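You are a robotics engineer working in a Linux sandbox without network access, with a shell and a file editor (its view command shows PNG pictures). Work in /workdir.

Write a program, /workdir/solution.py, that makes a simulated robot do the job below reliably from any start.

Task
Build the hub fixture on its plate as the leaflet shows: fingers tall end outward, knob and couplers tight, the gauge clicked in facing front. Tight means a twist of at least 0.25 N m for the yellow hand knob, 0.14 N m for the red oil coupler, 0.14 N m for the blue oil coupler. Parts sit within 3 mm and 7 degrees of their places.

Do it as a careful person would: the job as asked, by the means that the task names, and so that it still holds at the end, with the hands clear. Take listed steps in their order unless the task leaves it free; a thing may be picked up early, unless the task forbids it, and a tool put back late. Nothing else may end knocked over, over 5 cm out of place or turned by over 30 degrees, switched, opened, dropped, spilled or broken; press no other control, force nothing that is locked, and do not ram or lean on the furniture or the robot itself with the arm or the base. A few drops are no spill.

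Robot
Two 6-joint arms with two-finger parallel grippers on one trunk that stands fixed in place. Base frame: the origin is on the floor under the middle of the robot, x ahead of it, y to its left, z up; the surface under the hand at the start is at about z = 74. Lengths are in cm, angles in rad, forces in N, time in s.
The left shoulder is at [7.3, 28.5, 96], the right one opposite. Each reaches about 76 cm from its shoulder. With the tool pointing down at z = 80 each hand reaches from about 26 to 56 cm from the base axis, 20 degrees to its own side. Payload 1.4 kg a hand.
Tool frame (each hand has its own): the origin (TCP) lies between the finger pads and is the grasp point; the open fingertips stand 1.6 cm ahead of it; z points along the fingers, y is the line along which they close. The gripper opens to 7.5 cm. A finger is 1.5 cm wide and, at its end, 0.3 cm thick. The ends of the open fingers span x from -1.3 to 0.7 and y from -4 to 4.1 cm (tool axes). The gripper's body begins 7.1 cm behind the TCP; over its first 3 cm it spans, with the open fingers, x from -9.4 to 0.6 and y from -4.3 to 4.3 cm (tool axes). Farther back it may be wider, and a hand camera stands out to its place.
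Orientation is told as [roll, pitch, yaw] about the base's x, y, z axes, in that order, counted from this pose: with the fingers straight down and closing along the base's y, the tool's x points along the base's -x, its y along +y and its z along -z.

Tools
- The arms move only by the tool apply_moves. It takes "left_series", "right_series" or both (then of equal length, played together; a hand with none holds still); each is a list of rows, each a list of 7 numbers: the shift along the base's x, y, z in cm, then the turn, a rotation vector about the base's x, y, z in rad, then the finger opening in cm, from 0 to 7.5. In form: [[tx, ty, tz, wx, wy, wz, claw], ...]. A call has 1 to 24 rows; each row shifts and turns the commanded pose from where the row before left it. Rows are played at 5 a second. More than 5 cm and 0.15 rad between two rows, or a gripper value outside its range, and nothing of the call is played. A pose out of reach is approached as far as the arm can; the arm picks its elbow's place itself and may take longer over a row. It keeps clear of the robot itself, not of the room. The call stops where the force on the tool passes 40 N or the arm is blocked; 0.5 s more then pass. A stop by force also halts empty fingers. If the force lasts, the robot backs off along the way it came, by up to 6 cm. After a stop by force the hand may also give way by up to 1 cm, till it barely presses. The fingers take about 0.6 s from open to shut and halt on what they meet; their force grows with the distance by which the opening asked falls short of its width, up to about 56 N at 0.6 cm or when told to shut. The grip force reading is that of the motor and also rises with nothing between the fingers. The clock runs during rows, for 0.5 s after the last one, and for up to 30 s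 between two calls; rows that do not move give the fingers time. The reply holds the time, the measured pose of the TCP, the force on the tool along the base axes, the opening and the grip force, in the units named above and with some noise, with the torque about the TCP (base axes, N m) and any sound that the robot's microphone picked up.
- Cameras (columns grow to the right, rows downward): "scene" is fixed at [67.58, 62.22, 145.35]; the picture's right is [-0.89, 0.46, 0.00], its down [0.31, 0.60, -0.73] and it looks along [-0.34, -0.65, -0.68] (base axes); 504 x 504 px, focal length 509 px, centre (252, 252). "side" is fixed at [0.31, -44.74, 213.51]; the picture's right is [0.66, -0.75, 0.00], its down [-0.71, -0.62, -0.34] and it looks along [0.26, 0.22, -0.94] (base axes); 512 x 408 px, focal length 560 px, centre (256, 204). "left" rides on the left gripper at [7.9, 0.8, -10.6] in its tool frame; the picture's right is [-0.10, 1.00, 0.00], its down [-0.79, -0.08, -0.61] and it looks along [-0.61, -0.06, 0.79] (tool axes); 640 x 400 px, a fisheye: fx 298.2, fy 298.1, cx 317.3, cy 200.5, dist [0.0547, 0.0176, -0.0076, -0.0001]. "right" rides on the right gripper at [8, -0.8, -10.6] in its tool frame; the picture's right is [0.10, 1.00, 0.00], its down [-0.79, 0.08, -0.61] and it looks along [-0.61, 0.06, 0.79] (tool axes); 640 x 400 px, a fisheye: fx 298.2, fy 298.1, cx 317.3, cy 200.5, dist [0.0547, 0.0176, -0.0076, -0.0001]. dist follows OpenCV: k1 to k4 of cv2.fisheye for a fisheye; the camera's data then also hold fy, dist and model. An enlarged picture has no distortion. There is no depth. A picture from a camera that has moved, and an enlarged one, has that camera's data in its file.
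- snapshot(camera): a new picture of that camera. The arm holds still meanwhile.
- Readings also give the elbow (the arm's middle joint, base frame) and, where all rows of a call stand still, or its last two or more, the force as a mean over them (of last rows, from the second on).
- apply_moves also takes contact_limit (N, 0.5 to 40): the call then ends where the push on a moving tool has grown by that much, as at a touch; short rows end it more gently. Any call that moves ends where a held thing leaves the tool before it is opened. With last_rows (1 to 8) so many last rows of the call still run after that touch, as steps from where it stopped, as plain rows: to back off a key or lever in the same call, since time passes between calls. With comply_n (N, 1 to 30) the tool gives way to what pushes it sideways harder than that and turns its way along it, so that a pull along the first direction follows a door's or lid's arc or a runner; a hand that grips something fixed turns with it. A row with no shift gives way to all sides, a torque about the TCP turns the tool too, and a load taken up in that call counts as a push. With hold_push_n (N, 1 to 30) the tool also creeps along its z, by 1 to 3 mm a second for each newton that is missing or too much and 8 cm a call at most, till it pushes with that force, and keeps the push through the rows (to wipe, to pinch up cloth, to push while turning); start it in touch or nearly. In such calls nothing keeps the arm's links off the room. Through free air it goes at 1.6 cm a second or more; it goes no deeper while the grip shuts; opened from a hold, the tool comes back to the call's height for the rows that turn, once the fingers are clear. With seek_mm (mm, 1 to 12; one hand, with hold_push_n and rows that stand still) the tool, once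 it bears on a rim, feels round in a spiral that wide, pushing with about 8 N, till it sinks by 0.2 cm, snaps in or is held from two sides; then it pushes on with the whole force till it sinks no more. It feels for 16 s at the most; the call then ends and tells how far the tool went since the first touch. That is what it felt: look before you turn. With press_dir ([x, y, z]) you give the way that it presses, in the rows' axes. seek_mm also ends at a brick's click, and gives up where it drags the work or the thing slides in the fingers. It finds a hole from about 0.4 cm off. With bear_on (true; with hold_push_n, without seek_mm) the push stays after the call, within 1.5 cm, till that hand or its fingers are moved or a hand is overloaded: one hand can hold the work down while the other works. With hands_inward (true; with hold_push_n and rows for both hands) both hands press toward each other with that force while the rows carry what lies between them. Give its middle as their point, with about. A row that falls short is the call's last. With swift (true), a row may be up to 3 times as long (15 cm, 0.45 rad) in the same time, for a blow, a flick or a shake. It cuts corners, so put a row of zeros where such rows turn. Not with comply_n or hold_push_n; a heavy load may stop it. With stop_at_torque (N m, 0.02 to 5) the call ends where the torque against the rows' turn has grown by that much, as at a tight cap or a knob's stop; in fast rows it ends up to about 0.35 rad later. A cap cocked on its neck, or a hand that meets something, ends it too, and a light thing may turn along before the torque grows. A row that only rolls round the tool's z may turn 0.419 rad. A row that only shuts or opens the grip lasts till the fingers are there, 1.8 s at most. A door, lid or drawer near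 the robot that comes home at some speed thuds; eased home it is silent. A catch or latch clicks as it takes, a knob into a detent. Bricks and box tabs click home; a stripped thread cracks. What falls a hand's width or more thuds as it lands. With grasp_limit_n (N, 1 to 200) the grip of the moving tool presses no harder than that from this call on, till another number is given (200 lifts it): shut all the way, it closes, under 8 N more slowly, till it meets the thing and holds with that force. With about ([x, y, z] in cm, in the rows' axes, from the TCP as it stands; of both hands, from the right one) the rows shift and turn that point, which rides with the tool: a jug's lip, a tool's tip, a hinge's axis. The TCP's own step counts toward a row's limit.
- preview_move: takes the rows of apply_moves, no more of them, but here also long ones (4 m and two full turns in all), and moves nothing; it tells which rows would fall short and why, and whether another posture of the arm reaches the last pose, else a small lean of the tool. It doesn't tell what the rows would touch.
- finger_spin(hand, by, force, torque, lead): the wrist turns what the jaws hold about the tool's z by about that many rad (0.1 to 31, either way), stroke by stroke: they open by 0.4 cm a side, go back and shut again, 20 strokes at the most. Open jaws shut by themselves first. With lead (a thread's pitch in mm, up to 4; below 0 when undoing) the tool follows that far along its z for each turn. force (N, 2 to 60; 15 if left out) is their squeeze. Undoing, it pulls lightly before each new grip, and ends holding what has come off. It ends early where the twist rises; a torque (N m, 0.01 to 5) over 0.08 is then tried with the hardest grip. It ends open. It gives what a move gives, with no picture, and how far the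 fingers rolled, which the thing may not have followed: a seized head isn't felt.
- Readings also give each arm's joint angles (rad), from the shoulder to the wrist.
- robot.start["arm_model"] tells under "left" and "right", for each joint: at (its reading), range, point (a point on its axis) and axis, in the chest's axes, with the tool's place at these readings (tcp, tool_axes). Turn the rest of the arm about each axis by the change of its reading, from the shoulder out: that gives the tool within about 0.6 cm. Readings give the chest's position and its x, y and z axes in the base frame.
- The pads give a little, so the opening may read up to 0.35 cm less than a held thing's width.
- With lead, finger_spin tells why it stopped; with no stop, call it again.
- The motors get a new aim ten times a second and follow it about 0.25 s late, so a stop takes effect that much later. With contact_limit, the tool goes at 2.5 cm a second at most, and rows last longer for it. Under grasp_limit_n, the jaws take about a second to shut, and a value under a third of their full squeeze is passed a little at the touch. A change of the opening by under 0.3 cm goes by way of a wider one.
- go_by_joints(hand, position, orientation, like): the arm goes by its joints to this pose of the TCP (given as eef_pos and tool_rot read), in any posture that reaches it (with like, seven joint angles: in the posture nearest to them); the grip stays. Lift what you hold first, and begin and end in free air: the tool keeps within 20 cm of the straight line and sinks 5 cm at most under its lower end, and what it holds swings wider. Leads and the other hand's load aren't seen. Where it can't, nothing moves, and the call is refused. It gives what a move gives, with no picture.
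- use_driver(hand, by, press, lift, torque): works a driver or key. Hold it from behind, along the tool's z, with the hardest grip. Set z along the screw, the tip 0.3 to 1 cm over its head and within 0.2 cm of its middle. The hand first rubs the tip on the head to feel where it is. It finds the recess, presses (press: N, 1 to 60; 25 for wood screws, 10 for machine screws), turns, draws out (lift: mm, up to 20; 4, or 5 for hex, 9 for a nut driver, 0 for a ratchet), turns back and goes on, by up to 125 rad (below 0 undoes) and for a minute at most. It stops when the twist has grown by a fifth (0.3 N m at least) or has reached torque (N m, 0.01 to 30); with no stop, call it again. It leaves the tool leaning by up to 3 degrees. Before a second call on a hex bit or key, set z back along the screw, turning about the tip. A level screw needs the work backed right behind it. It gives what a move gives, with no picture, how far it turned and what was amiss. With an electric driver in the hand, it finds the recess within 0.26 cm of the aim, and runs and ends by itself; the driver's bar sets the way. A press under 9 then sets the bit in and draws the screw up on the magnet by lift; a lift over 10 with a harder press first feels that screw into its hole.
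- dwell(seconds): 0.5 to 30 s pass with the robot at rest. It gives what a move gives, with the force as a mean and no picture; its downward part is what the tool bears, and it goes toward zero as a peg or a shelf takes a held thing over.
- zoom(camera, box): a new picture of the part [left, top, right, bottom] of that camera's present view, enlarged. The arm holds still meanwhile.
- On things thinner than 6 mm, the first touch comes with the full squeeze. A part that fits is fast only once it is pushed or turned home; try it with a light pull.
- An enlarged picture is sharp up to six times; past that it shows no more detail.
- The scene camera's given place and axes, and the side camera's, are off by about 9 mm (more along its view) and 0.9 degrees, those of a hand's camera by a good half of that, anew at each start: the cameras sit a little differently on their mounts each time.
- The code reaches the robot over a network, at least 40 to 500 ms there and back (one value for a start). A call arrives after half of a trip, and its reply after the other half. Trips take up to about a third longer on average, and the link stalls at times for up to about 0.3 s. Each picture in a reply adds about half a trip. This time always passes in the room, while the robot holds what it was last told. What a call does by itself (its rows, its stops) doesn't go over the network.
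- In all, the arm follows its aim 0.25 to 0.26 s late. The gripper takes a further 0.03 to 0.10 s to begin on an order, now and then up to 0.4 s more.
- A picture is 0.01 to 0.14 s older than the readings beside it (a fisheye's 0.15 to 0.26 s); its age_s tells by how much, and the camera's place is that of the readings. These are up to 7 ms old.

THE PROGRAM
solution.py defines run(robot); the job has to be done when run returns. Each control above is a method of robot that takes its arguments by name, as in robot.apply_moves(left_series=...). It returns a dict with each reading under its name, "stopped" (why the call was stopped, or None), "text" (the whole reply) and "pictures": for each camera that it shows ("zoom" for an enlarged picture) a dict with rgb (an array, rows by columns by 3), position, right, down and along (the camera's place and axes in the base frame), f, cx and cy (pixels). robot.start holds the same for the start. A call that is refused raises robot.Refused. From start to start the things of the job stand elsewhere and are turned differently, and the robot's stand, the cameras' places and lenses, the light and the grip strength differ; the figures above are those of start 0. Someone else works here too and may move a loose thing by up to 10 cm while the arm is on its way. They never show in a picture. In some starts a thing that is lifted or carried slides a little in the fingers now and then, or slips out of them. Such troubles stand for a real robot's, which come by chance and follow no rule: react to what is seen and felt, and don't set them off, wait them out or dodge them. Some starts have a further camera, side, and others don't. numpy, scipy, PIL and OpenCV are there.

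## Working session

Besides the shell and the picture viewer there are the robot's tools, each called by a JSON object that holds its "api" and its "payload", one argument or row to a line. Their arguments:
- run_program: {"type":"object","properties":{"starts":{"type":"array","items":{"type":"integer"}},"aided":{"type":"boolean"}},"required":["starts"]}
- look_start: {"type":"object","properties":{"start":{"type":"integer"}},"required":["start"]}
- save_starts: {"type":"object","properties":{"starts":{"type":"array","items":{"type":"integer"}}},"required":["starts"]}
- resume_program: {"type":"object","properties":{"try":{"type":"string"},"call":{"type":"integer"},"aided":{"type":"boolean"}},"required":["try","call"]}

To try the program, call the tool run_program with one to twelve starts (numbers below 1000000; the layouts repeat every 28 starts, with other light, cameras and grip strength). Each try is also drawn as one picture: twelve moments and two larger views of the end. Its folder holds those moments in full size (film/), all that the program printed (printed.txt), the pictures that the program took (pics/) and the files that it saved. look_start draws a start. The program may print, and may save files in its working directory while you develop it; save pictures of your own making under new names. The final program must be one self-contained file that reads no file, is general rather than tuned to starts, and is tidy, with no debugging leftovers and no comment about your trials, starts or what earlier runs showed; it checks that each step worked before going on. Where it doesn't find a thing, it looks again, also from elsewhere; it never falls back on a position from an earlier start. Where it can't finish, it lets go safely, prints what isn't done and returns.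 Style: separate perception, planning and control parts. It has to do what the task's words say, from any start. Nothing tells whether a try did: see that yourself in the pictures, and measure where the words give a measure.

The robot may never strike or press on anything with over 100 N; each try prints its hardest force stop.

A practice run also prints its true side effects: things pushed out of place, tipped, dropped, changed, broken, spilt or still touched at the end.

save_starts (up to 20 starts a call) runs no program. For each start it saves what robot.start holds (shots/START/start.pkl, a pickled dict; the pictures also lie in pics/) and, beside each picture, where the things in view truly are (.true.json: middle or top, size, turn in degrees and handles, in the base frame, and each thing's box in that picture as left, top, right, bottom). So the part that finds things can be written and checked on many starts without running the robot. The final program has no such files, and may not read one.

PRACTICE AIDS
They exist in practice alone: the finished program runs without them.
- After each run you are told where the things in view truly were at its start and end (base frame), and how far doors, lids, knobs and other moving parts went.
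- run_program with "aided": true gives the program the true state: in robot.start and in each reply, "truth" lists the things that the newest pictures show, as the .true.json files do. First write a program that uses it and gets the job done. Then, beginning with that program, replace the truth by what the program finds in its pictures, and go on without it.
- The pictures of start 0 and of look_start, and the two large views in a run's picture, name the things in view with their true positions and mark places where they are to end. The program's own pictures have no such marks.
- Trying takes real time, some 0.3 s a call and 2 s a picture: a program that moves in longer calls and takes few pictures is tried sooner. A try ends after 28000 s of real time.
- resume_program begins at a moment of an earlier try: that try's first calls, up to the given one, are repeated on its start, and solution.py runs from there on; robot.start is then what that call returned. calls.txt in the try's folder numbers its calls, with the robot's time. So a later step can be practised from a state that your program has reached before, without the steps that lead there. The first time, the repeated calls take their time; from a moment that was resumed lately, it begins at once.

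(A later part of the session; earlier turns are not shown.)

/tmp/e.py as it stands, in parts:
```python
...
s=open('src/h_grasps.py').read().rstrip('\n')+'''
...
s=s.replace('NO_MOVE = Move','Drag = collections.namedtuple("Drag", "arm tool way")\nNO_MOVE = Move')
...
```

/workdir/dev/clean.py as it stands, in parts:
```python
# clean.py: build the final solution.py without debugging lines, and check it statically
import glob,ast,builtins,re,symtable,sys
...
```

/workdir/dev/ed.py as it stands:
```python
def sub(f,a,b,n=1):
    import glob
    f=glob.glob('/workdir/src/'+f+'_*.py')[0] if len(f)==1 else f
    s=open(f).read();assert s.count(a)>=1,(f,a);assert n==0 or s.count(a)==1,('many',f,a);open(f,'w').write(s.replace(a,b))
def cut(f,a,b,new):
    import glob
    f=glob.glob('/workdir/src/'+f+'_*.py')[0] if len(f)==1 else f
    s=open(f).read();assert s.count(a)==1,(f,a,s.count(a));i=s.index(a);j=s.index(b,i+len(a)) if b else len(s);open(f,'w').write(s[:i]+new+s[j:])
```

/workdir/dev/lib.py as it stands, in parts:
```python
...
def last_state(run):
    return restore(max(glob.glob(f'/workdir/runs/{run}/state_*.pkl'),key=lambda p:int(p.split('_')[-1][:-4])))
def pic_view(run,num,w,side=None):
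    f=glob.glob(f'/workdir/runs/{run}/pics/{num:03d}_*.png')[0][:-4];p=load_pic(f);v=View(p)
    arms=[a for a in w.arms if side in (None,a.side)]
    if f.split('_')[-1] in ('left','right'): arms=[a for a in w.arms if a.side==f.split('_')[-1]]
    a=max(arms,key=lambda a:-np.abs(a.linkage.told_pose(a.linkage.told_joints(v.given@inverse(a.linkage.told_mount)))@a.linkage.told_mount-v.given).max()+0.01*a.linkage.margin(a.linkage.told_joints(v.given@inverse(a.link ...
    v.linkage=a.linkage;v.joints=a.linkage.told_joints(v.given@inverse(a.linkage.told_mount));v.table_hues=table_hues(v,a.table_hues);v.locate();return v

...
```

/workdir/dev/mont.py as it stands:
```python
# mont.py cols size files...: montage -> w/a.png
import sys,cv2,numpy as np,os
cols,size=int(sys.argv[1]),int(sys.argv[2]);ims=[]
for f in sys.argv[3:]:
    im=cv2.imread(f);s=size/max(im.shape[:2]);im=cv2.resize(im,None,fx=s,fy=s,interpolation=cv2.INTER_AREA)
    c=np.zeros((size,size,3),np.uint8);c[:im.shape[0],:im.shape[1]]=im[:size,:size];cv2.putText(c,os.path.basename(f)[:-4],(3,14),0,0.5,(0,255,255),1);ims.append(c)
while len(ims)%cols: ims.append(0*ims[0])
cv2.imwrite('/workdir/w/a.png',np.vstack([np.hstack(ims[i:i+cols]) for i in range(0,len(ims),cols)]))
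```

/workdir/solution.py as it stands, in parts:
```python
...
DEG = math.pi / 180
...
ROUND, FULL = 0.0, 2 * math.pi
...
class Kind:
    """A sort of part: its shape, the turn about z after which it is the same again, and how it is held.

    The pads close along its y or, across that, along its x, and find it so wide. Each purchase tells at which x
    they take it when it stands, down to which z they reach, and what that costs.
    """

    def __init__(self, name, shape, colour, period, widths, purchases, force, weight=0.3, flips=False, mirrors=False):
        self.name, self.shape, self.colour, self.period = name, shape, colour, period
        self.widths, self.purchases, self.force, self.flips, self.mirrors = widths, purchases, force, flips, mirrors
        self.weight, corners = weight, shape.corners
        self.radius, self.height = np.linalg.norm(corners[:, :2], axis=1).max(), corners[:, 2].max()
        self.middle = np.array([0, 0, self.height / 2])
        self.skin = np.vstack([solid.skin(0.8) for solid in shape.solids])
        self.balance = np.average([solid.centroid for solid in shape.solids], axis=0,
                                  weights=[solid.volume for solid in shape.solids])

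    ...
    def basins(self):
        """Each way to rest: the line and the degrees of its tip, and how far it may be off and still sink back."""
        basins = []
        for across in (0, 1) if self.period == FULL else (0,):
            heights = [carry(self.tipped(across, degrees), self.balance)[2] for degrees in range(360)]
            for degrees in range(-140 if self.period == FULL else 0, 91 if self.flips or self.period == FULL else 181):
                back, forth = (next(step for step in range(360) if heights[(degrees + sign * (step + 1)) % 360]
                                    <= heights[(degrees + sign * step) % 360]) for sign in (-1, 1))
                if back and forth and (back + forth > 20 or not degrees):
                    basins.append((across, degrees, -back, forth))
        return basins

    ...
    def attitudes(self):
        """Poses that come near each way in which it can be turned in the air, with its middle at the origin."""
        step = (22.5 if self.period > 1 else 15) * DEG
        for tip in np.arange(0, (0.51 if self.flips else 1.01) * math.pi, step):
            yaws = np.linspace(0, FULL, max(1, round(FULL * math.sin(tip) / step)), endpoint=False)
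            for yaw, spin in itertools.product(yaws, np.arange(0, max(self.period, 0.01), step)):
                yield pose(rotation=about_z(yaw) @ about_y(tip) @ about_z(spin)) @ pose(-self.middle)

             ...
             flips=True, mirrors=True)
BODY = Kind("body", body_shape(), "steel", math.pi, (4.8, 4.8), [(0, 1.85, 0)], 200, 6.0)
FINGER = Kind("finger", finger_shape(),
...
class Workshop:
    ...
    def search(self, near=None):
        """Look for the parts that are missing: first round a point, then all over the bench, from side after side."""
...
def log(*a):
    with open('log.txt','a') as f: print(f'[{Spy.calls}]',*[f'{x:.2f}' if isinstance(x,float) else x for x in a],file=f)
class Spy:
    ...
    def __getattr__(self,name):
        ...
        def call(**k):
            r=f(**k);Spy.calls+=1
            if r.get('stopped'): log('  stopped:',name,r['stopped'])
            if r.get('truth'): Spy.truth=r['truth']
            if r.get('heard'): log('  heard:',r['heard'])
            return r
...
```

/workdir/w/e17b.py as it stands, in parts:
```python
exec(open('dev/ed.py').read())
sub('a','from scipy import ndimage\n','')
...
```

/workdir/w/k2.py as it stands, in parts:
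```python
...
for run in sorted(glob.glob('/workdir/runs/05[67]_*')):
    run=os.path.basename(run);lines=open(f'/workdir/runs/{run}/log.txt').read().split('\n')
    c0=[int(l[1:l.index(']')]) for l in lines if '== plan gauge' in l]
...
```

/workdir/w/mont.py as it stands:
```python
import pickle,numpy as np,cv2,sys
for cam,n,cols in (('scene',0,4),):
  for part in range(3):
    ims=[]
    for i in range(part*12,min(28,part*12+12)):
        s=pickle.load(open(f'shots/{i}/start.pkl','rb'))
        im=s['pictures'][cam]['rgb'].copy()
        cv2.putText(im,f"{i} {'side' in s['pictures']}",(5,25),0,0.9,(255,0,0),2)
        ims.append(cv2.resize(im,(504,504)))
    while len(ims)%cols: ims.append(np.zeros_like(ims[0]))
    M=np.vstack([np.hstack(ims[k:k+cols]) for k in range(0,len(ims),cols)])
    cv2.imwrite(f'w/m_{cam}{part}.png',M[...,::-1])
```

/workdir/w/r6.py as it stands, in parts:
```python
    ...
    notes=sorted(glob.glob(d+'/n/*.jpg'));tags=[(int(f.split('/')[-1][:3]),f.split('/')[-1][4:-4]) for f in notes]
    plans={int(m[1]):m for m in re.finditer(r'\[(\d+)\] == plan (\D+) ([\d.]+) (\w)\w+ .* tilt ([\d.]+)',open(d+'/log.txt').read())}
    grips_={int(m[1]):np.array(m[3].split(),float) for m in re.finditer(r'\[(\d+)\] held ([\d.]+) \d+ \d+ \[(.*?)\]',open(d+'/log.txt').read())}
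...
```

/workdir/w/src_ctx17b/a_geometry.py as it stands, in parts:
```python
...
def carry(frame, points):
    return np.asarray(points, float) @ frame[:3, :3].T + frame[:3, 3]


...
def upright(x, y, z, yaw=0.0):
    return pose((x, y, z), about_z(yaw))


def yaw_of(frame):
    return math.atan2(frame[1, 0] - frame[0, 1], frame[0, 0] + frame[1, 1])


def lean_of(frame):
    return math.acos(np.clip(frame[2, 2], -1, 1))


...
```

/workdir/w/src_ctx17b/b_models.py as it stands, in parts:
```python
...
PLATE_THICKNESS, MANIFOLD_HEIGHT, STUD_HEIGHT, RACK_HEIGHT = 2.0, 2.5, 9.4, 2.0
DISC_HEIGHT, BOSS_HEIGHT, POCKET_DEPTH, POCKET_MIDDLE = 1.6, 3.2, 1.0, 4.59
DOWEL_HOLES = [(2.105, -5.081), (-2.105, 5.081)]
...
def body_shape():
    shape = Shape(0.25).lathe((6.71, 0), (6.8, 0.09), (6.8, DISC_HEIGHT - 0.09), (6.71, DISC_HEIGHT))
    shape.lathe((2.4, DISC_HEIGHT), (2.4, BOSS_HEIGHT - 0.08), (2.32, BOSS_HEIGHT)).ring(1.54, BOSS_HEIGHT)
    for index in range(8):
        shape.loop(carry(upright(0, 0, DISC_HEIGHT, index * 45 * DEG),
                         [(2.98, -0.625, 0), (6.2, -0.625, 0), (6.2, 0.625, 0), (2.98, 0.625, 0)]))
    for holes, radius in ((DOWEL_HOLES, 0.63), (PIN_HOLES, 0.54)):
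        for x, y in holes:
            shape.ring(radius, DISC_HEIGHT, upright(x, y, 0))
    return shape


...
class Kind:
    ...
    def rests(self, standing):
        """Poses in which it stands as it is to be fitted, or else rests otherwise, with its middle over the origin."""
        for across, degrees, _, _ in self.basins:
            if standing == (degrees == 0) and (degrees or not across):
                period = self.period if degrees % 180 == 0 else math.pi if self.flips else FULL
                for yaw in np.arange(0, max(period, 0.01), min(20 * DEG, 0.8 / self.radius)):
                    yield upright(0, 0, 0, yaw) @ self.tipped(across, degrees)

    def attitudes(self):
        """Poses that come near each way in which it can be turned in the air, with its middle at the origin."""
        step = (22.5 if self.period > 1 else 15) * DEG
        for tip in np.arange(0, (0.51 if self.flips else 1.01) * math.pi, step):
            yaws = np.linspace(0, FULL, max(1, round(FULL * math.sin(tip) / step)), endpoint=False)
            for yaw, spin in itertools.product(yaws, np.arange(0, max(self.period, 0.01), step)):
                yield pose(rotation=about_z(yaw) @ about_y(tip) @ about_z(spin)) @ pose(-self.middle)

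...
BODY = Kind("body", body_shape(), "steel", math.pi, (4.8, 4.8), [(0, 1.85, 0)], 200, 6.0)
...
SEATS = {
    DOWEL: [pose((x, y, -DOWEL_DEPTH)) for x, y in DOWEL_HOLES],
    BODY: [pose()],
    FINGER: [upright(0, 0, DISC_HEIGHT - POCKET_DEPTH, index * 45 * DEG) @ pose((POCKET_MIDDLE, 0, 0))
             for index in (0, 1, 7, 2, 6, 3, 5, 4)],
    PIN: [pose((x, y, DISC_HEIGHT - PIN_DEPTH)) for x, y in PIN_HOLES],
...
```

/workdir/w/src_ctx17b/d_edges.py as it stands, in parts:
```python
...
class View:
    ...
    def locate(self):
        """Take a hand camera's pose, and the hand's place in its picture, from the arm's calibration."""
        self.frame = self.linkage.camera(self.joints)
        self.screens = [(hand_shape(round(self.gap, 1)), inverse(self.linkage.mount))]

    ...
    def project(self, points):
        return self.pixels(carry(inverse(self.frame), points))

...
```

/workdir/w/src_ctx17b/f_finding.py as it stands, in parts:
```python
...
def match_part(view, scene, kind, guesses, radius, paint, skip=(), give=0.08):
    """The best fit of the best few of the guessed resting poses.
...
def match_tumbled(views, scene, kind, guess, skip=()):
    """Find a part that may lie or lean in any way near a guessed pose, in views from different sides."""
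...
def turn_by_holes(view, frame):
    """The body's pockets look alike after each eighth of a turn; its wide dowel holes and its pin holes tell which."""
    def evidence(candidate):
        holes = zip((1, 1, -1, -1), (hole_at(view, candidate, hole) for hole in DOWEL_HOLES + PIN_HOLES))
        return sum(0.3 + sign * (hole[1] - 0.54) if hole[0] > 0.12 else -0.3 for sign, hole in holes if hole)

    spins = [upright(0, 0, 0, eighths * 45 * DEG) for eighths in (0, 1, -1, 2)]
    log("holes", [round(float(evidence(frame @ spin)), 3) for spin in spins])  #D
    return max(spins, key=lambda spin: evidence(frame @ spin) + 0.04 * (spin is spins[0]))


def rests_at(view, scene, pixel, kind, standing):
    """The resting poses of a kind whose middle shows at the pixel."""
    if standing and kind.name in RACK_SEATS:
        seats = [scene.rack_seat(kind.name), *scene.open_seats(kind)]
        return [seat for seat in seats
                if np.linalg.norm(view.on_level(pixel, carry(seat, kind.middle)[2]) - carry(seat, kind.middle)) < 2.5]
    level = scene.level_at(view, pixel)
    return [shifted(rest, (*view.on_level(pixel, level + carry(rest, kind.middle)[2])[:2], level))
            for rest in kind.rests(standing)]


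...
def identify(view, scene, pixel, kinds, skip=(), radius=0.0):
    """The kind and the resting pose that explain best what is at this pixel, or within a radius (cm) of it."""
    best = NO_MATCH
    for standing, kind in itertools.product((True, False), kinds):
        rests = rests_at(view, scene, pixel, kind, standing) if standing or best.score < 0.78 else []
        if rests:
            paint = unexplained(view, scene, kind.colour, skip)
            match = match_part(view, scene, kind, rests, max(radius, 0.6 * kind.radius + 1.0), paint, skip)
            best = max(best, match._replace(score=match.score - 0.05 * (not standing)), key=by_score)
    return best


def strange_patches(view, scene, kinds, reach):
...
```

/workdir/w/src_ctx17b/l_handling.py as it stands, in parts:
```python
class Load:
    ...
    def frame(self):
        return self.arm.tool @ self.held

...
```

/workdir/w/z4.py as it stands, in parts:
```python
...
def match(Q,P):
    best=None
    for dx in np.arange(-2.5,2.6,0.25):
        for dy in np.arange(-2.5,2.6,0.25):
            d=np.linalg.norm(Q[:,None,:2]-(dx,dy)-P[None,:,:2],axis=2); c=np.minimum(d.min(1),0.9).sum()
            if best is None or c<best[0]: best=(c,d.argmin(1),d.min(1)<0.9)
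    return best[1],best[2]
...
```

```bash
cd /workdir && for k in knob collet cone body; do grep -H "examine $k" runs/0[45]*/log.txt | sed 's/runs\///; s/\/log.txt//; s/array//g' | cut -c1-190 | tail -14; done; grep -H "  other" runs/05*/log.txt | awk '$NF>170' | tail; cd w; cat > t.py <<'EOF'
exec(open('/workdir/dev/lib.py').read())
for k in SEATS: print(k.name,k.basins,len(list(k.attitudes())))
EOF
python t.py; sed -n 40,60p ../dev/lib.py; grep -n "def fit_shape" -A48 ../src/d_edges.py
```

```text
055_start146:[140] examine knob 3 0.94 0.88 (([43.479, 20.012, 75.066]), ([0.005, 0.002, 1.   ]), 'settled', True) guess [43.878 20.134 74.9  ] [0. 0. 1.]
055_start146:[152] examine knob 3 0.94 0.89 (([43.999, 20.683, 75.068]), ([-0.006, -0.002,  1.   ]), 'settled', True) guess [44.54  21.072 74.9  ] [0. 0. 1.]
055_start146:[164] examine knob 3 0.93 0.87 (([43.912, 19.578, 75.06 ]), ([ 0.006, -0.001,  1.   ]), 'settled', True) guess [43.999 18.433 74.9  ] [0. 0. 1.]
055_start159:[126] examine knob 3 0.93 0.85 (([50.821, 35.022, 75.106]), ([ 0.001, -0.002,  1.   ]), 'settled', True) guess [52.183 35.155 74.9  ] [0.002 0.001 1.   ]
055_start159:[138] examine knob 3 0.92 0.85 (([47.1  , 35.213, 75.081]), ([0.001, 0.005, 1.   ]), 'settled', True) guess [47.071 35.022 74.9  ] [0. 0. 1.]
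055_start159:[150] examine knob 3 0.93 0.86 (([46.597, 33.463, 75.106]), ([0.001, 0.002, 1.   ]), 'settled', True) guess [46.239 33.134 74.9  ] [0. 0. 1.]
056_start172:[612] examine knob 3 0.23 0.27 (([62.661, -3.625, 77.459]), ([-0.984,  0.178,  0.003]), 'settled', True) guess [61.987 -1.979 76.9  ] [ 0. -0.  1.]
057_start172:[295] examine knob 3 0.91 0.85 (([52.589,  4.232, 84.591]), ([-0.013,  0.005,  1.   ]), 'settled', True) guess [52.588  4.178 85.15 ] [0. 0. 1.]
057_start173:[331] examine knob 3 0.90 0.80 (([52.523,  4.026, 84.63 ]), ([ 0.002, -0.018,  1.   ]), 'settled', True) guess [52.505  4.013 85.15 ] [0. 0. 1.]
057_start178:[245] examine knob 3 0.93 0.88 (([ 47.522, -15.932,  85.112]), ([0.015, 0.003, 1.   ]), 'settled', True) guess [ 47.534 -15.883  85.15 ] [0. 0. 1.]
057_start178:[305] examine knob 3 0.94 0.90 (([ 47.551, -15.979,  84.632]), ([0.017, 0.   , 1.   ]), 'settled', True) guess [ 47.534 -15.883  85.15 ] [0. 0. 1.]
057_start181:[248] examine knob 3 0.93 0.88 (([45.987, 27.272, 75.062]), ([ 0.   , -0.006,  1.   ]), 'settled', True) guess [46.254 27.135 74.9  ] [0. 0. 1.]
057_start181:[272] examine knob 3 0.88 0.79 (([57.642,  9.188, 84.977]), ([ 0.009, -0.009,  1.   ]), 'settled', True) guess [57.638  9.196 85.15 ] [0. 0. 1.]
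057_start181:[401] examine knob 3 0.74 0.69 (([57.686,  9.121, 84.167]), ([0.017, 0.006, 1.   ]), 'settled', True) guess [57.638  9.196 85.15 ] [0. 0. 1.]
057_start176:[977] examine collet 3 0.84 0.86 (([ 35.295, -67.624,  75.906]), ([0.009, 0.019, 1.   ]), 'settled', True) guess [ 35.454 -67.489  75.7  ] [0. 0. 1.]
057_start176:[1032] examine collet 3 0.85 0.89 (([34.879,  7.634, 75.702]), ([-0.014, -0.001,  1.   ]), 'settled', True) guess [34.695  7.504 75.7  ] [0. 0. 1.]
057_start176:[1127] examine collet 3 0.85 0.81 (([50.817,  5.207, 75.695]), ([ 0.004, -0.005,  1.   ]), 'settled', True) guess [50.725  5.115 75.7  ] [0. 0. 1.]
057_start176:[1231] examine collet 3 0.84 0.82 (([ 51.025, -57.134,  75.686]), ([ 0.007, -0.012,  1.   ]), 'settled', True) guess [ 51.142 -56.993  75.7  ] [0. 0. 1.]
057_start176:[1336] examine collet 3 0.85 0.84 (([ 46.652, -51.097,  75.614]), ([ 0.009, -0.01 ,  1.   ]), 'settled', True) guess [ 46.591 -50.753  75.7  ] [0. 0. 1.]
057_start176:[1426] examine collet 3 0.82 0.82 (([ 52.698, -36.872,  75.476]), ([-0.009,  0.003,  1.   ]), 'settled', True) guess [ 52.734 -36.747  75.7  ] [0. 0. 1.]
057_start176:[1513] examine collet 3 0.84 0.83 (([42.775,  5.628, 75.622]), ([ 0.002, -0.005,  1.   ]), 'settled', True) guess [42.654  5.494 75.7  ] [0. 0. 1.]
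057_start176:[1585] examine collet 3 0.88 0.91 (([44.355, 13.102, 75.234]), ([-0.023, -0.006,  1.   ]), 'settled', True) guess [44.435 12.911 75.7  ] [0. 0. 1.]
057_start176:[1699] examine collet 3 0.87 0.87 (([ 42.985, -59.05 ,  75.726]), ([ 0.018, -0.005,  1.   ]), 'settled', True) guess [ 43.022 -58.889  75.7  ] [0. 0. 1.]
057_start176:[1756] examine collet 3 0.89 0.90 (([ 38.893, -53.07 ,  75.603]), ([-0.021,  0.015,  1.   ]), 'settled', True) guess [ 38.834 -52.853  75.7  ] [0. 0. 1.]
057_start176:[1870] examine collet 3 0.87 0.89 (([ 42.934, -67.194,  75.918]), ([-0.024, -0.016,  1.   ]), 'settled', True) guess [ 43.076 -67.106  75.7  ] [0. 0. 1.]
057_start176:[1963] examine collet 3 0.86 0.89 (([ 34.686, -59.255,  75.694]), ([-0.023,  0.006,  1.   ]), 'settled', True) guess [ 35.208 -59.562  75.7  ] [0. 0. 1.]
057_start176:[2032] examine collet 3 0.84 0.84 (([ 35.046, -67.531,  75.951]), ([0.021, 0.008, 1.   ]), 'settled', True) guess [ 35.113 -67.179  75.7  ] [0. 0. 1.]
057_start176:[2093] examine collet 3 0.84 0.80 (([ 51.332, -65.044,  75.913]), ([-0.003, -0.019,  1.   ]), 'settled', True) guess [ 50.833 -64.908  75.7  ] [0. 0. 1.]
054_start153:[982] examine cone 3 0.78 0.89 (([46.842, 10.484, 75.077]), ([-0.   , -0.003,  1.   ]), 'settled', True) guess [46.783 10.587 75.2  ] [-0.001  0.001  1.   ]
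054_start155:[887] examine cone 3 0.83 0.76 (([50.561, -1.601, 75.356]), ([ 0.031, -0.025, -0.999]), 'settled', True) guess [50.574 -1.73  75.2  ] [-0.  0. -1.]
054_start155:[909] examine cone 3 0.84 0.78 (([52.195, -2.848, 75.291]), ([ 0.007,  0.012, -1.   ]), 'settled', True) guess [50.961 -3.365 75.9  ] [-1.  0.  0.]
054_start155:[934] examine cone 3 0.69 0.70 (([40.057, 10.223, 75.573]), ([-0.999, -0.027,  0.024]), 'settled', True) guess [40.486  9.819 75.9  ] [-1.  0.  0.]
054_start155:[959] examine cone 3 0.80 0.82 (([36.403,  4.335, 75.184]), ([-0.658, -0.245,  0.712]), 'settled', False) guess [36.247  4.689 75.467] [-0.754  0.     0.657]
054_start155:[969] examine cone 3 0.80 0.82 (([36.344,  4.373, 75.188]), ([-0.697, -0.095,  0.711]), 'settled', True) guess [36.301  4.723 75.467] [-0.754  0.     0.656]
054_start155:[990] examine cone 3 0.92 0.92 (([37.029,  3.675, 75.   ]), ([-0.001, -0.008,  1.   ]), 'settled', True) guess [36.711  3.724 75.2  ] [0. 0. 1.]
054_start161:[870] examine cone 3 0.85 0.78 (([57.341, 36.291, 75.247]), ([ 0.045,  0.002, -0.999]), 'settled', True) guess [57.321 36.44  75.2  ] [ 0.001  0.    -1.   ]
054_start161:[893] examine cone 3 0.73 0.74 (([45.97 , 35.153, 75.693]), ([-0.994,  0.106,  0.018]), 'settled', True) guess [45.815 34.997 75.9  ] [-1.  0.  0.]
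054_start161:[914] examine cone 3 0.91 0.89 (([39.249, 52.957, 75.219]), ([ 0.009, -0.004,  1.   ]), 'settled', True) guess [39.785 53.219 75.2  ] [0. 0. 1.]
055_start159:[162] examine cone 3 0.84 0.79 (([39.941, 15.281, 75.253]), ([-0.674,  0.182,  0.716]), 'settled', True) guess [41.53  14.509 75.2  ] [0.    0.001 1.   ]
055_start159:[174] examine cone 3 0.75 0.67 (([40.439, 15.124, 75.809]), ([-0.636,  0.29 , -0.715]), 'settled', True) guess [42.712 16.429 75.467] [-0.755  0.     0.656]
055_start159:[186] examine cone 3 0.27 0.16 (([40.752, 16.037, 76.034]), ([-0.747,  0.629, -0.215]), 'settled', True) guess [43.09  17.775 75.809] [-0.699  0.    -0.715]
055_start159:[196] examine cone 3 0.81 0.81 (([39.917, 15.28 , 75.247]), ([-0.699,  0.003,  0.715]), 'settled', True) guess [39.61  15.345 75.9  ] [-1.  0. -0.]
054_start149:[525] examine body 3 0.42 0.25 (([52.393,  5.115, 76.979]), ([ 0.113,  0.133, -0.985]), 'settled', False) guess [53.43   2.928 77.6  ] [ 0.    -0.001 -1.   ]
054_start149:[589] examine body 3 0.88 0.85 (([53.415,  7.25 , 75.312]), ([0.002, 0.007, 1.   ]), 'settled', True) guess [52.233  7.844 75.6  ] [-0. -0. -1.]
054_start159:[382] examine body 3 0.42 0.29 (([58.441, 19.226, 75.377]), ([ 0.189, -0.019,  0.982]), 'settled', False) guess [59.165 16.999 75.6  ] [ 0.002 -0.     1.   ]
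054_start159:[392] examine body 3 0.91 0.89 (([58.125, 20.723, 73.816]), ([-0.   ,  0.003, -1.   ]), 'settled', False) guess [57.332 21.603 75.6  ] [0. 0. 1.]
054_start159:[401] examine body 3 0.92 0.90 (([58.093, 20.655, 73.815]), ([ 0.002,  0.002, -1.   ]), 'settled', False) guess [58.115 20.575 75.6  ] [ 0.003 -0.001  1.   ]
054_start159:[428] examine body 3 0.88 0.87 (([58.244, 20.624, 75.43 ]), ([ 0.002, -0.003,  1.   ]), 'settled', True) guess [56.087 22.597 75.6  ] [ 0.     0.001 -1.   ]
054_start159:[486] examine body 3 0.89 0.89 (([45.251, 25.197, 75.452]), ([ 0.002, -0.007,  1.   ]), 'settled', True) guess [45.448 25.05  75.6  ] [0. 0. 1.]
054_start159:[542] examine body 3 0.90 0.89 (([43.465, 33.042, 75.463]), ([ 0.002, -0.007,  1.   ]), 'settled', True) guess [43.703 32.998 75.6  ] [0. 0. 1.]
054_start159:[615] examine body 3 0.89 0.88 (([49.594, 19.145, 75.423]), ([-0.001, -0.004,  1.   ]), 'settled', True) guess [49.754 18.997 75.6  ] [0. 0. 1.]
054_start159:[654] examine body 3 0.74 0.80 (([57.681, -0.82 , 76.774]), ([-0.035, -0.043, -0.998]), 'settled', False) guess [57.586 -0.856 77.6  ] [0. 0. 1.]
054_start159:[725] examine body 3 0.76 0.81 (([57.686, -0.798, 76.7  ]), ([-0.043, -0.034, -0.999]), 'settled', False) guess [56.646 -1.076 77.6  ] [ 0.001 -0.002 -1.   ]
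054_start159:[795] examine body 3 0.75 0.81 (([57.687, -0.812, 76.707]), ([-0.036, -0.041, -0.999]), 'settled', False) guess [56.661 -1.095 77.6  ] [-0.001 -0.002 -1.   ]
054_start159:[865] examine body 3 0.76 0.82 (([57.701, -0.801, 76.706]), ([ 0.053, -0.009, -0.999]), 'settled', False) guess [56.571 -1.014 77.6  ] [ 0.    -0.002 -1.   ]
056_start179:[133] examine body 3 0.88 0.86 (([47.209,  2.661, 75.43 ]), ([ 0.002, -0.007,  1.   ]), 'settled', True) guess [47.228  2.756 75.6  ] [ 0.004 -0.002  1.   ]
dowel [(0, 0, -19, 19), (0, 90, -71, 71)] 104
body [(0, 0, -83, 83), (0, 180, -86, 86)] 656
finger [(0, -137, -78, 45), (0, -90, -2, 40), (0, 0, -50, 43), (0, 90, -47, 55), (1, -90, -73, 68), (1, 0, -22, 22), (1, 90, -68, 73)] 1312
pin [(0, 0, -11, 11), (0, 90, -79, 71), (0, 180, -19, 19)] 184
spring [(0, 0, -38, 38), (0, 90, -52, 52)] 104
collet [(0, 0, -38, 38), (0, 47, -9, 19), (0, 90, -24, 33), (0, 180, -57, 57)] 184
cone [(0, 0, -33, 33), (0, 49, -16, 34), (0, 90, -7, 20), (0, 180, -70, 70)] 184
knob [(0, 0, -72, 72), (0, 90, -18, 21), (0, 180, -69, 69)] 552
red coupler [(0, 0, -12, 12), (0, 92, -80, 73), (0, 180, -15, 15)] 184
blue coupler [(0, 0, -12, 12), (0, 92, -80, 73), (0, 180, -15, 15)] 184
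gauge [(0, -90, -72, 85), (0, 0, -5, 6), (0, 90, -84, 72), (1, -68, -73, 62), (1, 0, -6, 6), (1, 68, -62, 73)] 1312
def note_at(run,call,tag):
    d=glob.glob(f'/workdir/runs/{run}*')[0]
    for f in sorted(glob.glob(d+f'/n/*_{tag}.jpg')):
        n=int(f.split('/')[-1][:3])
        if pickle.load(open(d+f'/n/{n:03d}.pkl','rb'))['call']==call: return n
_named['BEAM']=STAND;_restore0=restore
def restore(path):
    b=_restore0(path);sc=b.scene
    if 'beam' in sc.fixed: del sc.fixed['beam'];sc.fixed={'stand':Thing(STAND,np.eye(4)),**sc.fixed}
    for t in sc.things():
        t.__dict__.setdefault('confirmed',False);t.__dict__.setdefault('landings',[])
    b.__dict__.setdefault('vetted',{})
    return b
class Fixed:
    def __init__(s,L,frame,errors): s.mirror=L.mirror;s.mount=L.told_mount@twist(errors[-6:]);s._t=frame@inverse(s.mount);s.frame=frame;s.shoulder=L.shoulder
    def tool(s,j): return s._t
    def camera(s,j): return s.frame
_sb={}
def raw_view(run,num,b=None):
    d=pickle.load(open(glob.glob(f'/workdir/runs/{run}*')[0]+f'/n/{num:03d}.pkl','rb'));v=View.__new__(View);v.__dict__.update(d);v.rgb=cv2.imdecode(d['jpg'],1);v.forget()
    b=b or state_before(run,d['call']);v.linkage=Fixed(b.arms[0 if d['side']>0 else 1].linkage,d['frame'],d['errors']);v.locate();v.b=b;return v
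186:def fit_shape(view, shape, guess, spread, reaches=(8, 4, 3), others=(), prior=None):
187-    """Move a shape onto the picture's edges; spread tells how far each twist axis may stray from the prior."""
188-    local = inverse(view.frame) @ guess
189-    anchor = inverse(view.frame) @ (guess if prior is None else prior)
190-    stiffness = np.diag(np.asarray(spread, float) ** -2) if np.ndim(spread) == 1 else spread
191-    for reach in reaches:
192-        points, origin, normals, _ = seen_edges(view, shape, local, others)
193-        if len(points) < 8:
194-            return Fit(guess)
195-        offsets, strengths = view.crossings(origin, normals, reach)
196-        clarity = strengths / (strengths + 0.12)
197-        for width in (0.6 * reach, 0.45 * reach, 0.3 * reach, 0.3 * reach):
198-            width = max(width, 0.7)
199-            pixels, slopes = edge_slopes(view, local, points, normals)
200-            misses = offsets - ((pixels - origin) * normals).sum(axis=1)[:, None]
201-            votes = clarity * np.exp(-0.5 * (misses / width) ** 2)
202-            best = votes.argmax(axis=1)[:, None]
203-            miss, vote = np.take_along_axis(misses, best, 1)[:, 0], np.take_along_axis(votes, best, 1)[:, 0]
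204-            weights = vote / (2.0 * width) ** 2
205-            information = slopes.T @ (slopes * weights[:, None])
206-            pull = slopes.T @ (weights * miss) - stiffness @ twist_of(inverse(anchor) @ local)
207-            local = local @ twist(np.linalg.solve(information + stiffness, pull))
208-    return Fit(view.frame @ local, float(np.mean((np.abs(miss) < 1.2) & (vote > 0))), len(points), information)
209-
210-
211-def agreed(frame, fits):
212-    """The pose near this one on which fits from several views agree, each as far as it is sure."""
213-    fits, apart = [fit for fit in fits if fit.count], np.diag([0.15] * 3 + [0.01] * 3) ** 2
214-    weights = [np.linalg.inv(np.linalg.inv(fit.information + 1e-3 * np.eye(6)) + apart) for fit in fits]
215-    pull = sum((weight @ twist_of(inverse(frame) @ fit.frame) for weight, fit in zip(weights, fits)), np.zeros(6))
216-    return frame @ twist(np.linalg.solve(sum(weights) + np.eye(6), pull))
217-
218-
219-def filling(view, paint, corners, shifts=np.zeros((1, 2))):
220-    """For each shift in pixels, the mean paint inside the corners' outline, and that just around it."""
221-    hull = cv2.convexHull(view.project(corners).astype(np.float32))[:, 0]
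222-    hull = np.vstack([hull, hull[:1]])
223-    lengths = np.r_[0, np.cumsum(np.linalg.norm(np.diff(hull, axis=0), axis=1))]
224-    rim = np.stack([np.interp(np.linspace(0, lengths[-1], 24, endpoint=False), lengths, axis) for axis in hull.T], 1)
225-    middle = rim.mean(axis=0)
226-    inner = np.vstack([middle + share * (rim[::step] - middle) for share, step in ((0.8, 1), (0.5, 2), (0.2, 6))])
227-    outer = rim + unit(rim - middle) * max(2.5, 0.2 * view.scale_at(corners[0]))
228-    return np.array([view.sample(paint, points + shifts[:, None]).mean(axis=1) for points in (inner, outer)])
229-
230-
231-def suits(view, pixels, normals, shifts, shrink, paint=None, coloured=None):
232-    """How well edges suit the picture, made smaller by a factor, when moved by each of the shifts in pixels."""
233-    if len(pixels) < 8:
234-        return np.zeros(len(shifts))
```

```bash
cd /workdir && cat > w/e17c.py <<'EOF'
exec(open('dev/ed.py').read())
sub('b','''    they take it when it stands, down to which z they reach, and what that costs.
''','''    they take it when it stands, down to which z they reach, and what that costs. One that flips is the same
    upside down; one that is steady is too broad ever to fall over.
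''')
sub('b','weight=0.3, flips=False, mirrors=False):','weight=0.3,\n                 flips=False, mirrors=False, steady=False):')
sub('b','self.weight, corners = weight, shape.corners','self.weight, self.widest_tip, corners = weight, 45 if steady else 90 if flips else 180, shape.corners')
sub('b','for degrees in range(-140 if self.period == FULL else 0, 91 if self.flips or self.period == FULL else 181):','for degrees in range(-140, 91) if self.period == FULL else range(self.widest_tip + 1):')
sub('b','np.arange(0, (0.51 if self.flips else 1.01) * math.pi, step)','np.arange(0, (self.widest_tip + 1) * DEG, step)')
sub('b','[(0, 1.85, 0)], 200, 6.0)','[(0, 1.85, 0)], 200, 6.0, steady=True)')
EOF
python w/e17c.py; cd w; python t.py; cd ..; timeout 280 python dev/replay.py 058_start191 191; grep -v "  pic" runs/r058_start191/log.txt | cut -c1-220
python - <<'EOF'
import glob,re,collections
C=collections.Counter();N=collections.Counter()
for f in sorted(glob.glob('/workdir/runs/0*/log.txt')):
    sol=f[:-7]+'solution.py'
    kind=None;since=0
    for l in open(f):
        m=re.match(r'\[(\d+)\] == plan (\D+) ',l)
        if m: kind=m[2];N[kind]+=1
        m=re.match(r'\[(\d+)\] gripped',l)
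        if m: since=int(m[1])
        if 'stopped:' in l and 'left the tool' in l:
            C[kind]+=1;print(f[14:-8],kind,int(l[1:l.index(']')])-since,re.search(r'row \d+',l)[0],end=' | ')
print();print(C,N)
EOF
```

```text
dowel [(0, 0, -19, 19), (0, 90, -71, 71)] 104
body [(0, 0, -83, 83)] 144
finger [(0, -137, -78, 45), (0, -90, -2, 40), (0, 0, -50, 43), (0, 90, -47, 55), (1, -90, -73, 68), (1, 0, -22, 22), (1, 90, -68, 73)] 1312
pin [(0, 0, -11, 11), (0, 90, -79, 71), (0, 180, -19, 19)] 184
spring [(0, 0, -38, 38), (0, 90, -52, 52)] 104
collet [(0, 0, -38, 38), (0, 47, -9, 19), (0, 90, -24, 33), (0, 180, -57, 57)] 184
cone [(0, 0, -33, 33), (0, 49, -16, 34), (0, 90, -7, 20), (0, 180, -70, 70)] 184
knob [(0, 0, -72, 72), (0, 90, -18, 21), (0, 180, -69, 69)] 552
red coupler [(0, 0, -12, 12), (0, 92, -80, 73), (0, 180, -15, 15)] 184
blue coupler [(0, 0, -12, 12), (0, 92, -80, 73), (0, 180, -15, 15)] 184
gauge [(0, -90, -72, 85), (0, 0, -5, 6), (0, 90, -84, 72), (1, -68, -73, 62), (1, 0, -6, 6), (1, 68, -62, 73)] 1312
diverged at /workdir/runs/058_start191/pics/064_zoom wanted left
next picture /workdir/runs/058_start191/pics/066_zoom
[('red coupler', [32.8, -35.4, 77.4], 0), ('blue coupler', [32.8, -41.5, 77.4], 0), ('gauge', [32.8, -47.6, 78.7], 0), ('knob', [45.7, 18.7, 74.9], 0), ('pin', [36.4, -19.7, 75.9], 0), ('collet', [36.4, -10.7, 75.7], 0), ('dowel', [37.5, 14.4, 75.4], 0)]
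[40] leaflet 0.7348694 [16.   1.5] 2.00
[45] holes [-0.629, -1.2, -1.2, -0.571]
[46] holes [-1.2, -1.2, -1.2, -1.2]
[48] checkpoint  cpu 7.84 MB 144 14:00:02
023_start0 None 3 row 12 | 024_start0 finger 1 row 5 | 030_start0 None 482 row 13 | 037_start32 body 3 row 19 | 037_start37 finger 3 row 9 | 037_start41 finger 3 row 1 | 037_start44 finger 3 row 7 | 037_start44 finger 1 row 5 | 037_start47 body 3 row 8 | 037_start47 finger 3 row 1 | 037_start47 finger 1 row 5 | 037_start54 finger 3 row 1 | 041_start33 body 3 row 9 | 041_start60 finger 3 row 15 | 041_start81 finger 3 row 8 | 041_start81 pin 1 row 5 | 044_start90 pin 3 row 8 | 044_start97 finger 1 row 6 | 044_start97 finger 1 row 6 | 044_start97 collet 3 row 9 | 046_start103 spring 8 row 17 | 046_start105 spring 17 row 10 | 047_start113 red coupler 3 row 1 | 047_start115 finger 1 row 5 | 047_start115 finger 4 row 9 | 047_start115 finger 4 row 1 | 047_start115 finger 1 row 6 | 047_start115 finger 1 row 6 | 047_start122 finger 1 row 5 | 047_start122 finger 4 row 11 | 047_start122 pin 1 row 6 | 047_start131 finger 4 row 1 | 047_start131 finger 4 row 1 | 047_start131 cone 4 row 12 | 047_start139 finger 4 row 1 | 054_start145 finger 3 row 1 | 054_start149 finger 3 row 8 | 054_start149 pin 3 row 8 | 054_start149 pin 1 row 5 | 054_start153 finger 3 row 9 | 054_start153 finger 5 row 1 | 054_start156 finger 1 row 5 | 054_start156 pin 1 row 5 | 056_start181 collet 3 row 8 | 
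Counter({'finger': 27, 'pin': 6, 'body': 3, None: 2, 'collet': 2, 'spring': 2, 'red coupler': 1, 'cone': 1}) Counter({'finger': 1098, 'dowel': 211, 'pin': 208, 'knob': 130, 'body': 111, 'collet': 102, 'spring': 87, 'red coupler': 87, 'cone': 78, 'gauge': 66, 'blue coupler': 66})
```

```bash
cd /workdir && ls runs/r058_start191/n | grep scan | head -6 | tr '\n' ' '; python dev/mont.py 3 500 $(ls runs/r058_start191/n/*scan.jpg | sed -n 3,4p) $(ls runs/059_start191/n/*scan.jpg | sed -n 3p); sed -n 236,270p src/d_edges.py
```

```text
020_scan.jpg 021_scan.jpg 022_scan.jpg 023_scan.jpg 024_scan.jpg 028_scan.jpg     spots = np.float32((pixels[keep] + 0.5) / shrink - 0.5) + np.float32(shifts / shrink)[:, None]
    grain = view.sample(view.grain(shrink), spots)
    x, y = normals[keep].T.astype(np.float32)
    across = np.sqrt(np.maximum(grain[..., 0] * (x * x - y * y) + grain[..., 1] * (2 * x * y), 0))
    scores = (across / (across + 0.04)).mean(axis=1)
    return scores if paint is None else scores + (0.6, -0.6) @ filling(view, paint, coloured, shifts)


@functools.lru_cache(maxsize=None)
def ball(radius, dimensions):
    """The points of a grid that lie within so many steps of its origin."""
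    steps = np.array(list(itertools.product(range(-radius, radius + 1), repeat=dimensions)))
    return steps[np.linalg.norm(steps, axis=1) <= radius + 0.5]


def slide_shape(view, shape, guess, radius, others=(), level=True, paint=None, coloured=None):
    """Shift a shape, level or across the line of sight, by up to radius to where it suits the picture best."""
    points, pixels, normals, _ = seen_edges(view, shape, inverse(view.frame) @ guess, others)
    if len(points) < 8:
        return guess, 0.0
    middle = carry(guess, points.mean(axis=0))
    reach = radius * view.scale_at(middle)
    shrink = int(max(1, round(reach / 14)))
    shifts = shrink * ball(round(reach / shrink), 2)
    scores = suits(view, pixels, normals, shifts, shrink, paint, coloured)
    target, eye = view.project(middle) + shifts[scores.argmax()], view.frame[:3, 3]
    moved = view.on_level(target, middle[2]) if level else eye + np.linalg.norm(middle - eye) * view.rays(target)
    return shifted(guess, moved - middle), float(scores.max())
```

View /workdir/w/a.png

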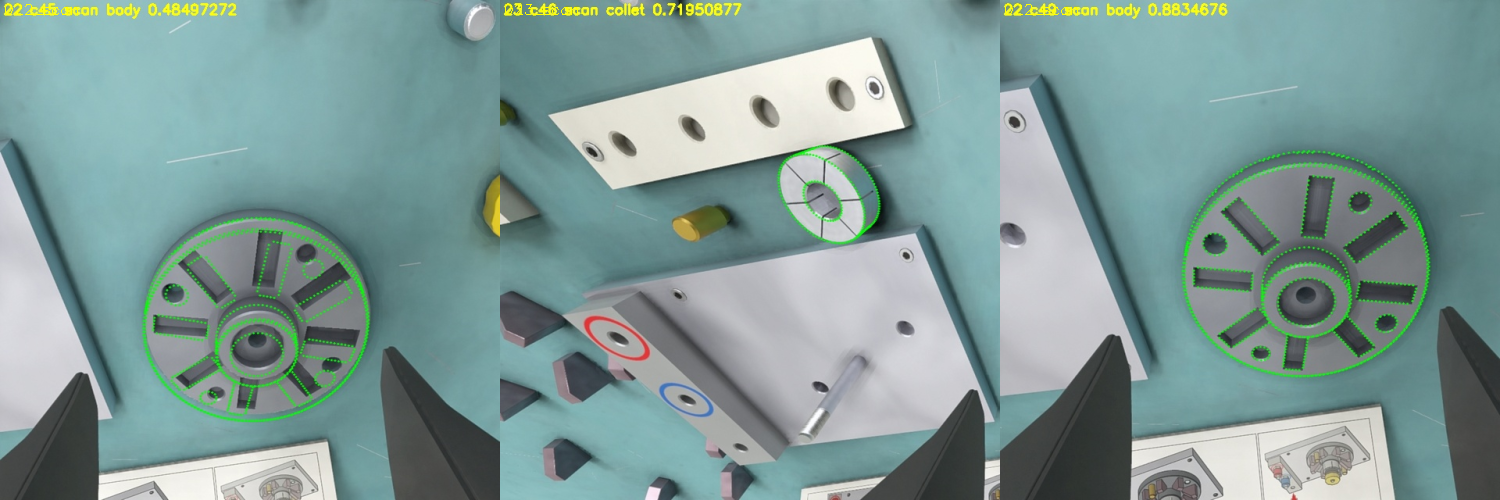

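```bash
cd /workdir && cat > w/e17d.py <<'EOF'
exec(open('dev/ed.py').read())
sub('f','''            for rest in kind.rests(standing)]
''','''            for rest in kind.rests(standing) if kind is not BODY or abs(yaw_of(rest)) < POCKET_TURN]
''')
sub('b','DISC_HEIGHT, BOSS_HEIGHT, POCKET_DEPTH, POCKET_MIDDLE = 1.6, 3.2, 1.0, 4.59','DISC_HEIGHT, BOSS_HEIGHT, POCKET_DEPTH, POCKET_MIDDLE, POCKET_TURN = 1.6, 3.2, 1.0, 4.59, 45 * DEG')
sub('b','index * 45 * DEG','index * POCKET_TURN',0)
sub('f','eighths * 45 * DEG','eighths * POCKET_TURN')
EOF
python w/e17d.py; timeout 280 python dev/replay.py 058_start191 191; grep -v "  pic" runs/r058_start191/log.txt | cut -c1-220
cd w; cat > t.py <<'EOF'
exec(open('/workdir/dev/lib.py').read())
b=last_state('r058_start191');s=b.scene;s.parts=[p for p in s.parts if p.kind is not BODY]
for n in (59,64,66,69,155,157,159,161,166,177):
    v=pic_view('058_start191',n,b,'left' if n<100 else 'right');v.gap=7.5 if n<100 else 1.9;v.locate()
    t=time.time();m=identify(v,s,v.project(np.array([51,3.6,75.6]))+(9,-14),[BODY]);print(n,round(m.score,2),m.frame[:3,3],round(yaw_of(m.frame)/DEG),round(time.time()-t,1))
V=[pic_view('058_start191',n,b,'right') for n in (157,159,161)]
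for v in V: v.gap=1.9;v.locate()
t=time.time();m=match_tumbled(V,s,BODY,upright(50.4,4,74,0.2));print(round(m.score,2),m.frame[:3,3],lean_of(m.frame),round(yaw_of(m.frame)/DEG),round(time.time()-t,1))
EOF
timeout 250 python t.py
```

```text
diverged at /workdir/runs/058_start191/pics/064_zoom wanted left
next picture /workdir/runs/058_start191/pics/066_zoom
[('red coupler', [32.8, -35.4, 77.4], 0), ('blue coupler', [32.8, -41.5, 77.4], 0), ('gauge', [32.8, -47.6, 78.7], 0), ('knob', [45.7, 18.7, 74.9], 0), ('pin', [36.4, -19.7, 75.9], 0), ('collet', [36.4, -10.7, 75.7], 0), ('dowel', [37.5, 14.4, 75.4], 0)]
[40] leaflet 0.7348694 [16.   1.5] 2.00
[45] holes [-0.629, -1.2, -1.2, -0.571]
[46] holes [0.012, -1.2, -1.2, -0.012]
[48] checkpoint  cpu 7.43 MB 144 14:00:37
59 0.88 [51.124  3.959 74.   ] 121 0.3
64 0.9 [51.066  3.773 74.   ] 121 0.2
66 0.9 [50.964  3.54  74.   ] 121 0.3
69 0.87 [51.067  3.689 74.   ] 121 0.3
155 0.91 [51.041  3.839 74.   ] 121 0.3
157 0.89 [51.173  3.675 74.   ] 121 0.3
159 0.87 [51.051  3.717 74.   ] 121 0.3
161 0.91 [51.026  3.802 74.   ] 121 0.3
166 0.91 [51.254  3.653 74.   ] 121 0.2
177 0.91 [51.284  3.654 74.   ] 121 0.2
0.9 [51.089  3.733 74.   ] 0.0 -59 13.0
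```

```bash
cd /workdir && cat > w/e17e.py <<'EOF'
exec(open('dev/ed.py').read())
sub('f','''0.6 * kind.radius + 1.0), paint, skip)
''','''0.6 * kind.radius + 1.0), paint, skip)
            if match.kind is BODY and match.score < 0.78:
                rests = rests_at(view, scene, view.project(carry(match.frame, kind.middle)), kind, standing)
                match = max(match, match_part(view, scene, kind, rests, 2.5, paint, skip), key=by_score)
''')
EOF
python w/e17e.py; timeout 280 python dev/replay.py 058_start191 191; grep -v "  pic" runs/r058_start191/log.txt | cut -c1-220
python dev/mont.py 4 400 $(for s in 182 183 184 185 186 187 188 189 190 193; do ls runs/058_start$s/pics/*.png | sort -V | tail -1; done); ls runs/058_start182/film
```

```text
diverged at /workdir/runs/058_start191/pics/064_zoom wanted left
next picture /workdir/runs/058_start191/pics/066_zoom
[('red coupler', [32.8, -35.4, 77.4], 0), ('blue coupler', [32.8, -41.5, 77.4], 0), ('gauge', [32.8, -47.6, 78.7], 0), ('knob', [45.7, 18.7, 74.9], 0), ('pin', [36.4, -19.7, 75.9], 0), ('body', [51.1, 4.0, 75.6], 0), ('collet', [36.4, -10.7, 75.7], 0), ('dowel', [37.5, 14.4, 75.4], 0)]
[40] leaflet 0.7348694 [16.   1.5] 2.00
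[45] holes [-0.629, -1.2, -1.2, -0.571]
[45] holes [1.031, -1.2, -1.2, 1.369]
[48] checkpoint  cpu 7.23 MB 143 14:01:11
00_0s.png
01_53s.png
02_106s.png
03_155s.png
04_247s.png
05_386s.png
06_592s.png
07_776s.png
08_962s.png
09_1124s.png
10_1385s.png
11_1649s.png
```

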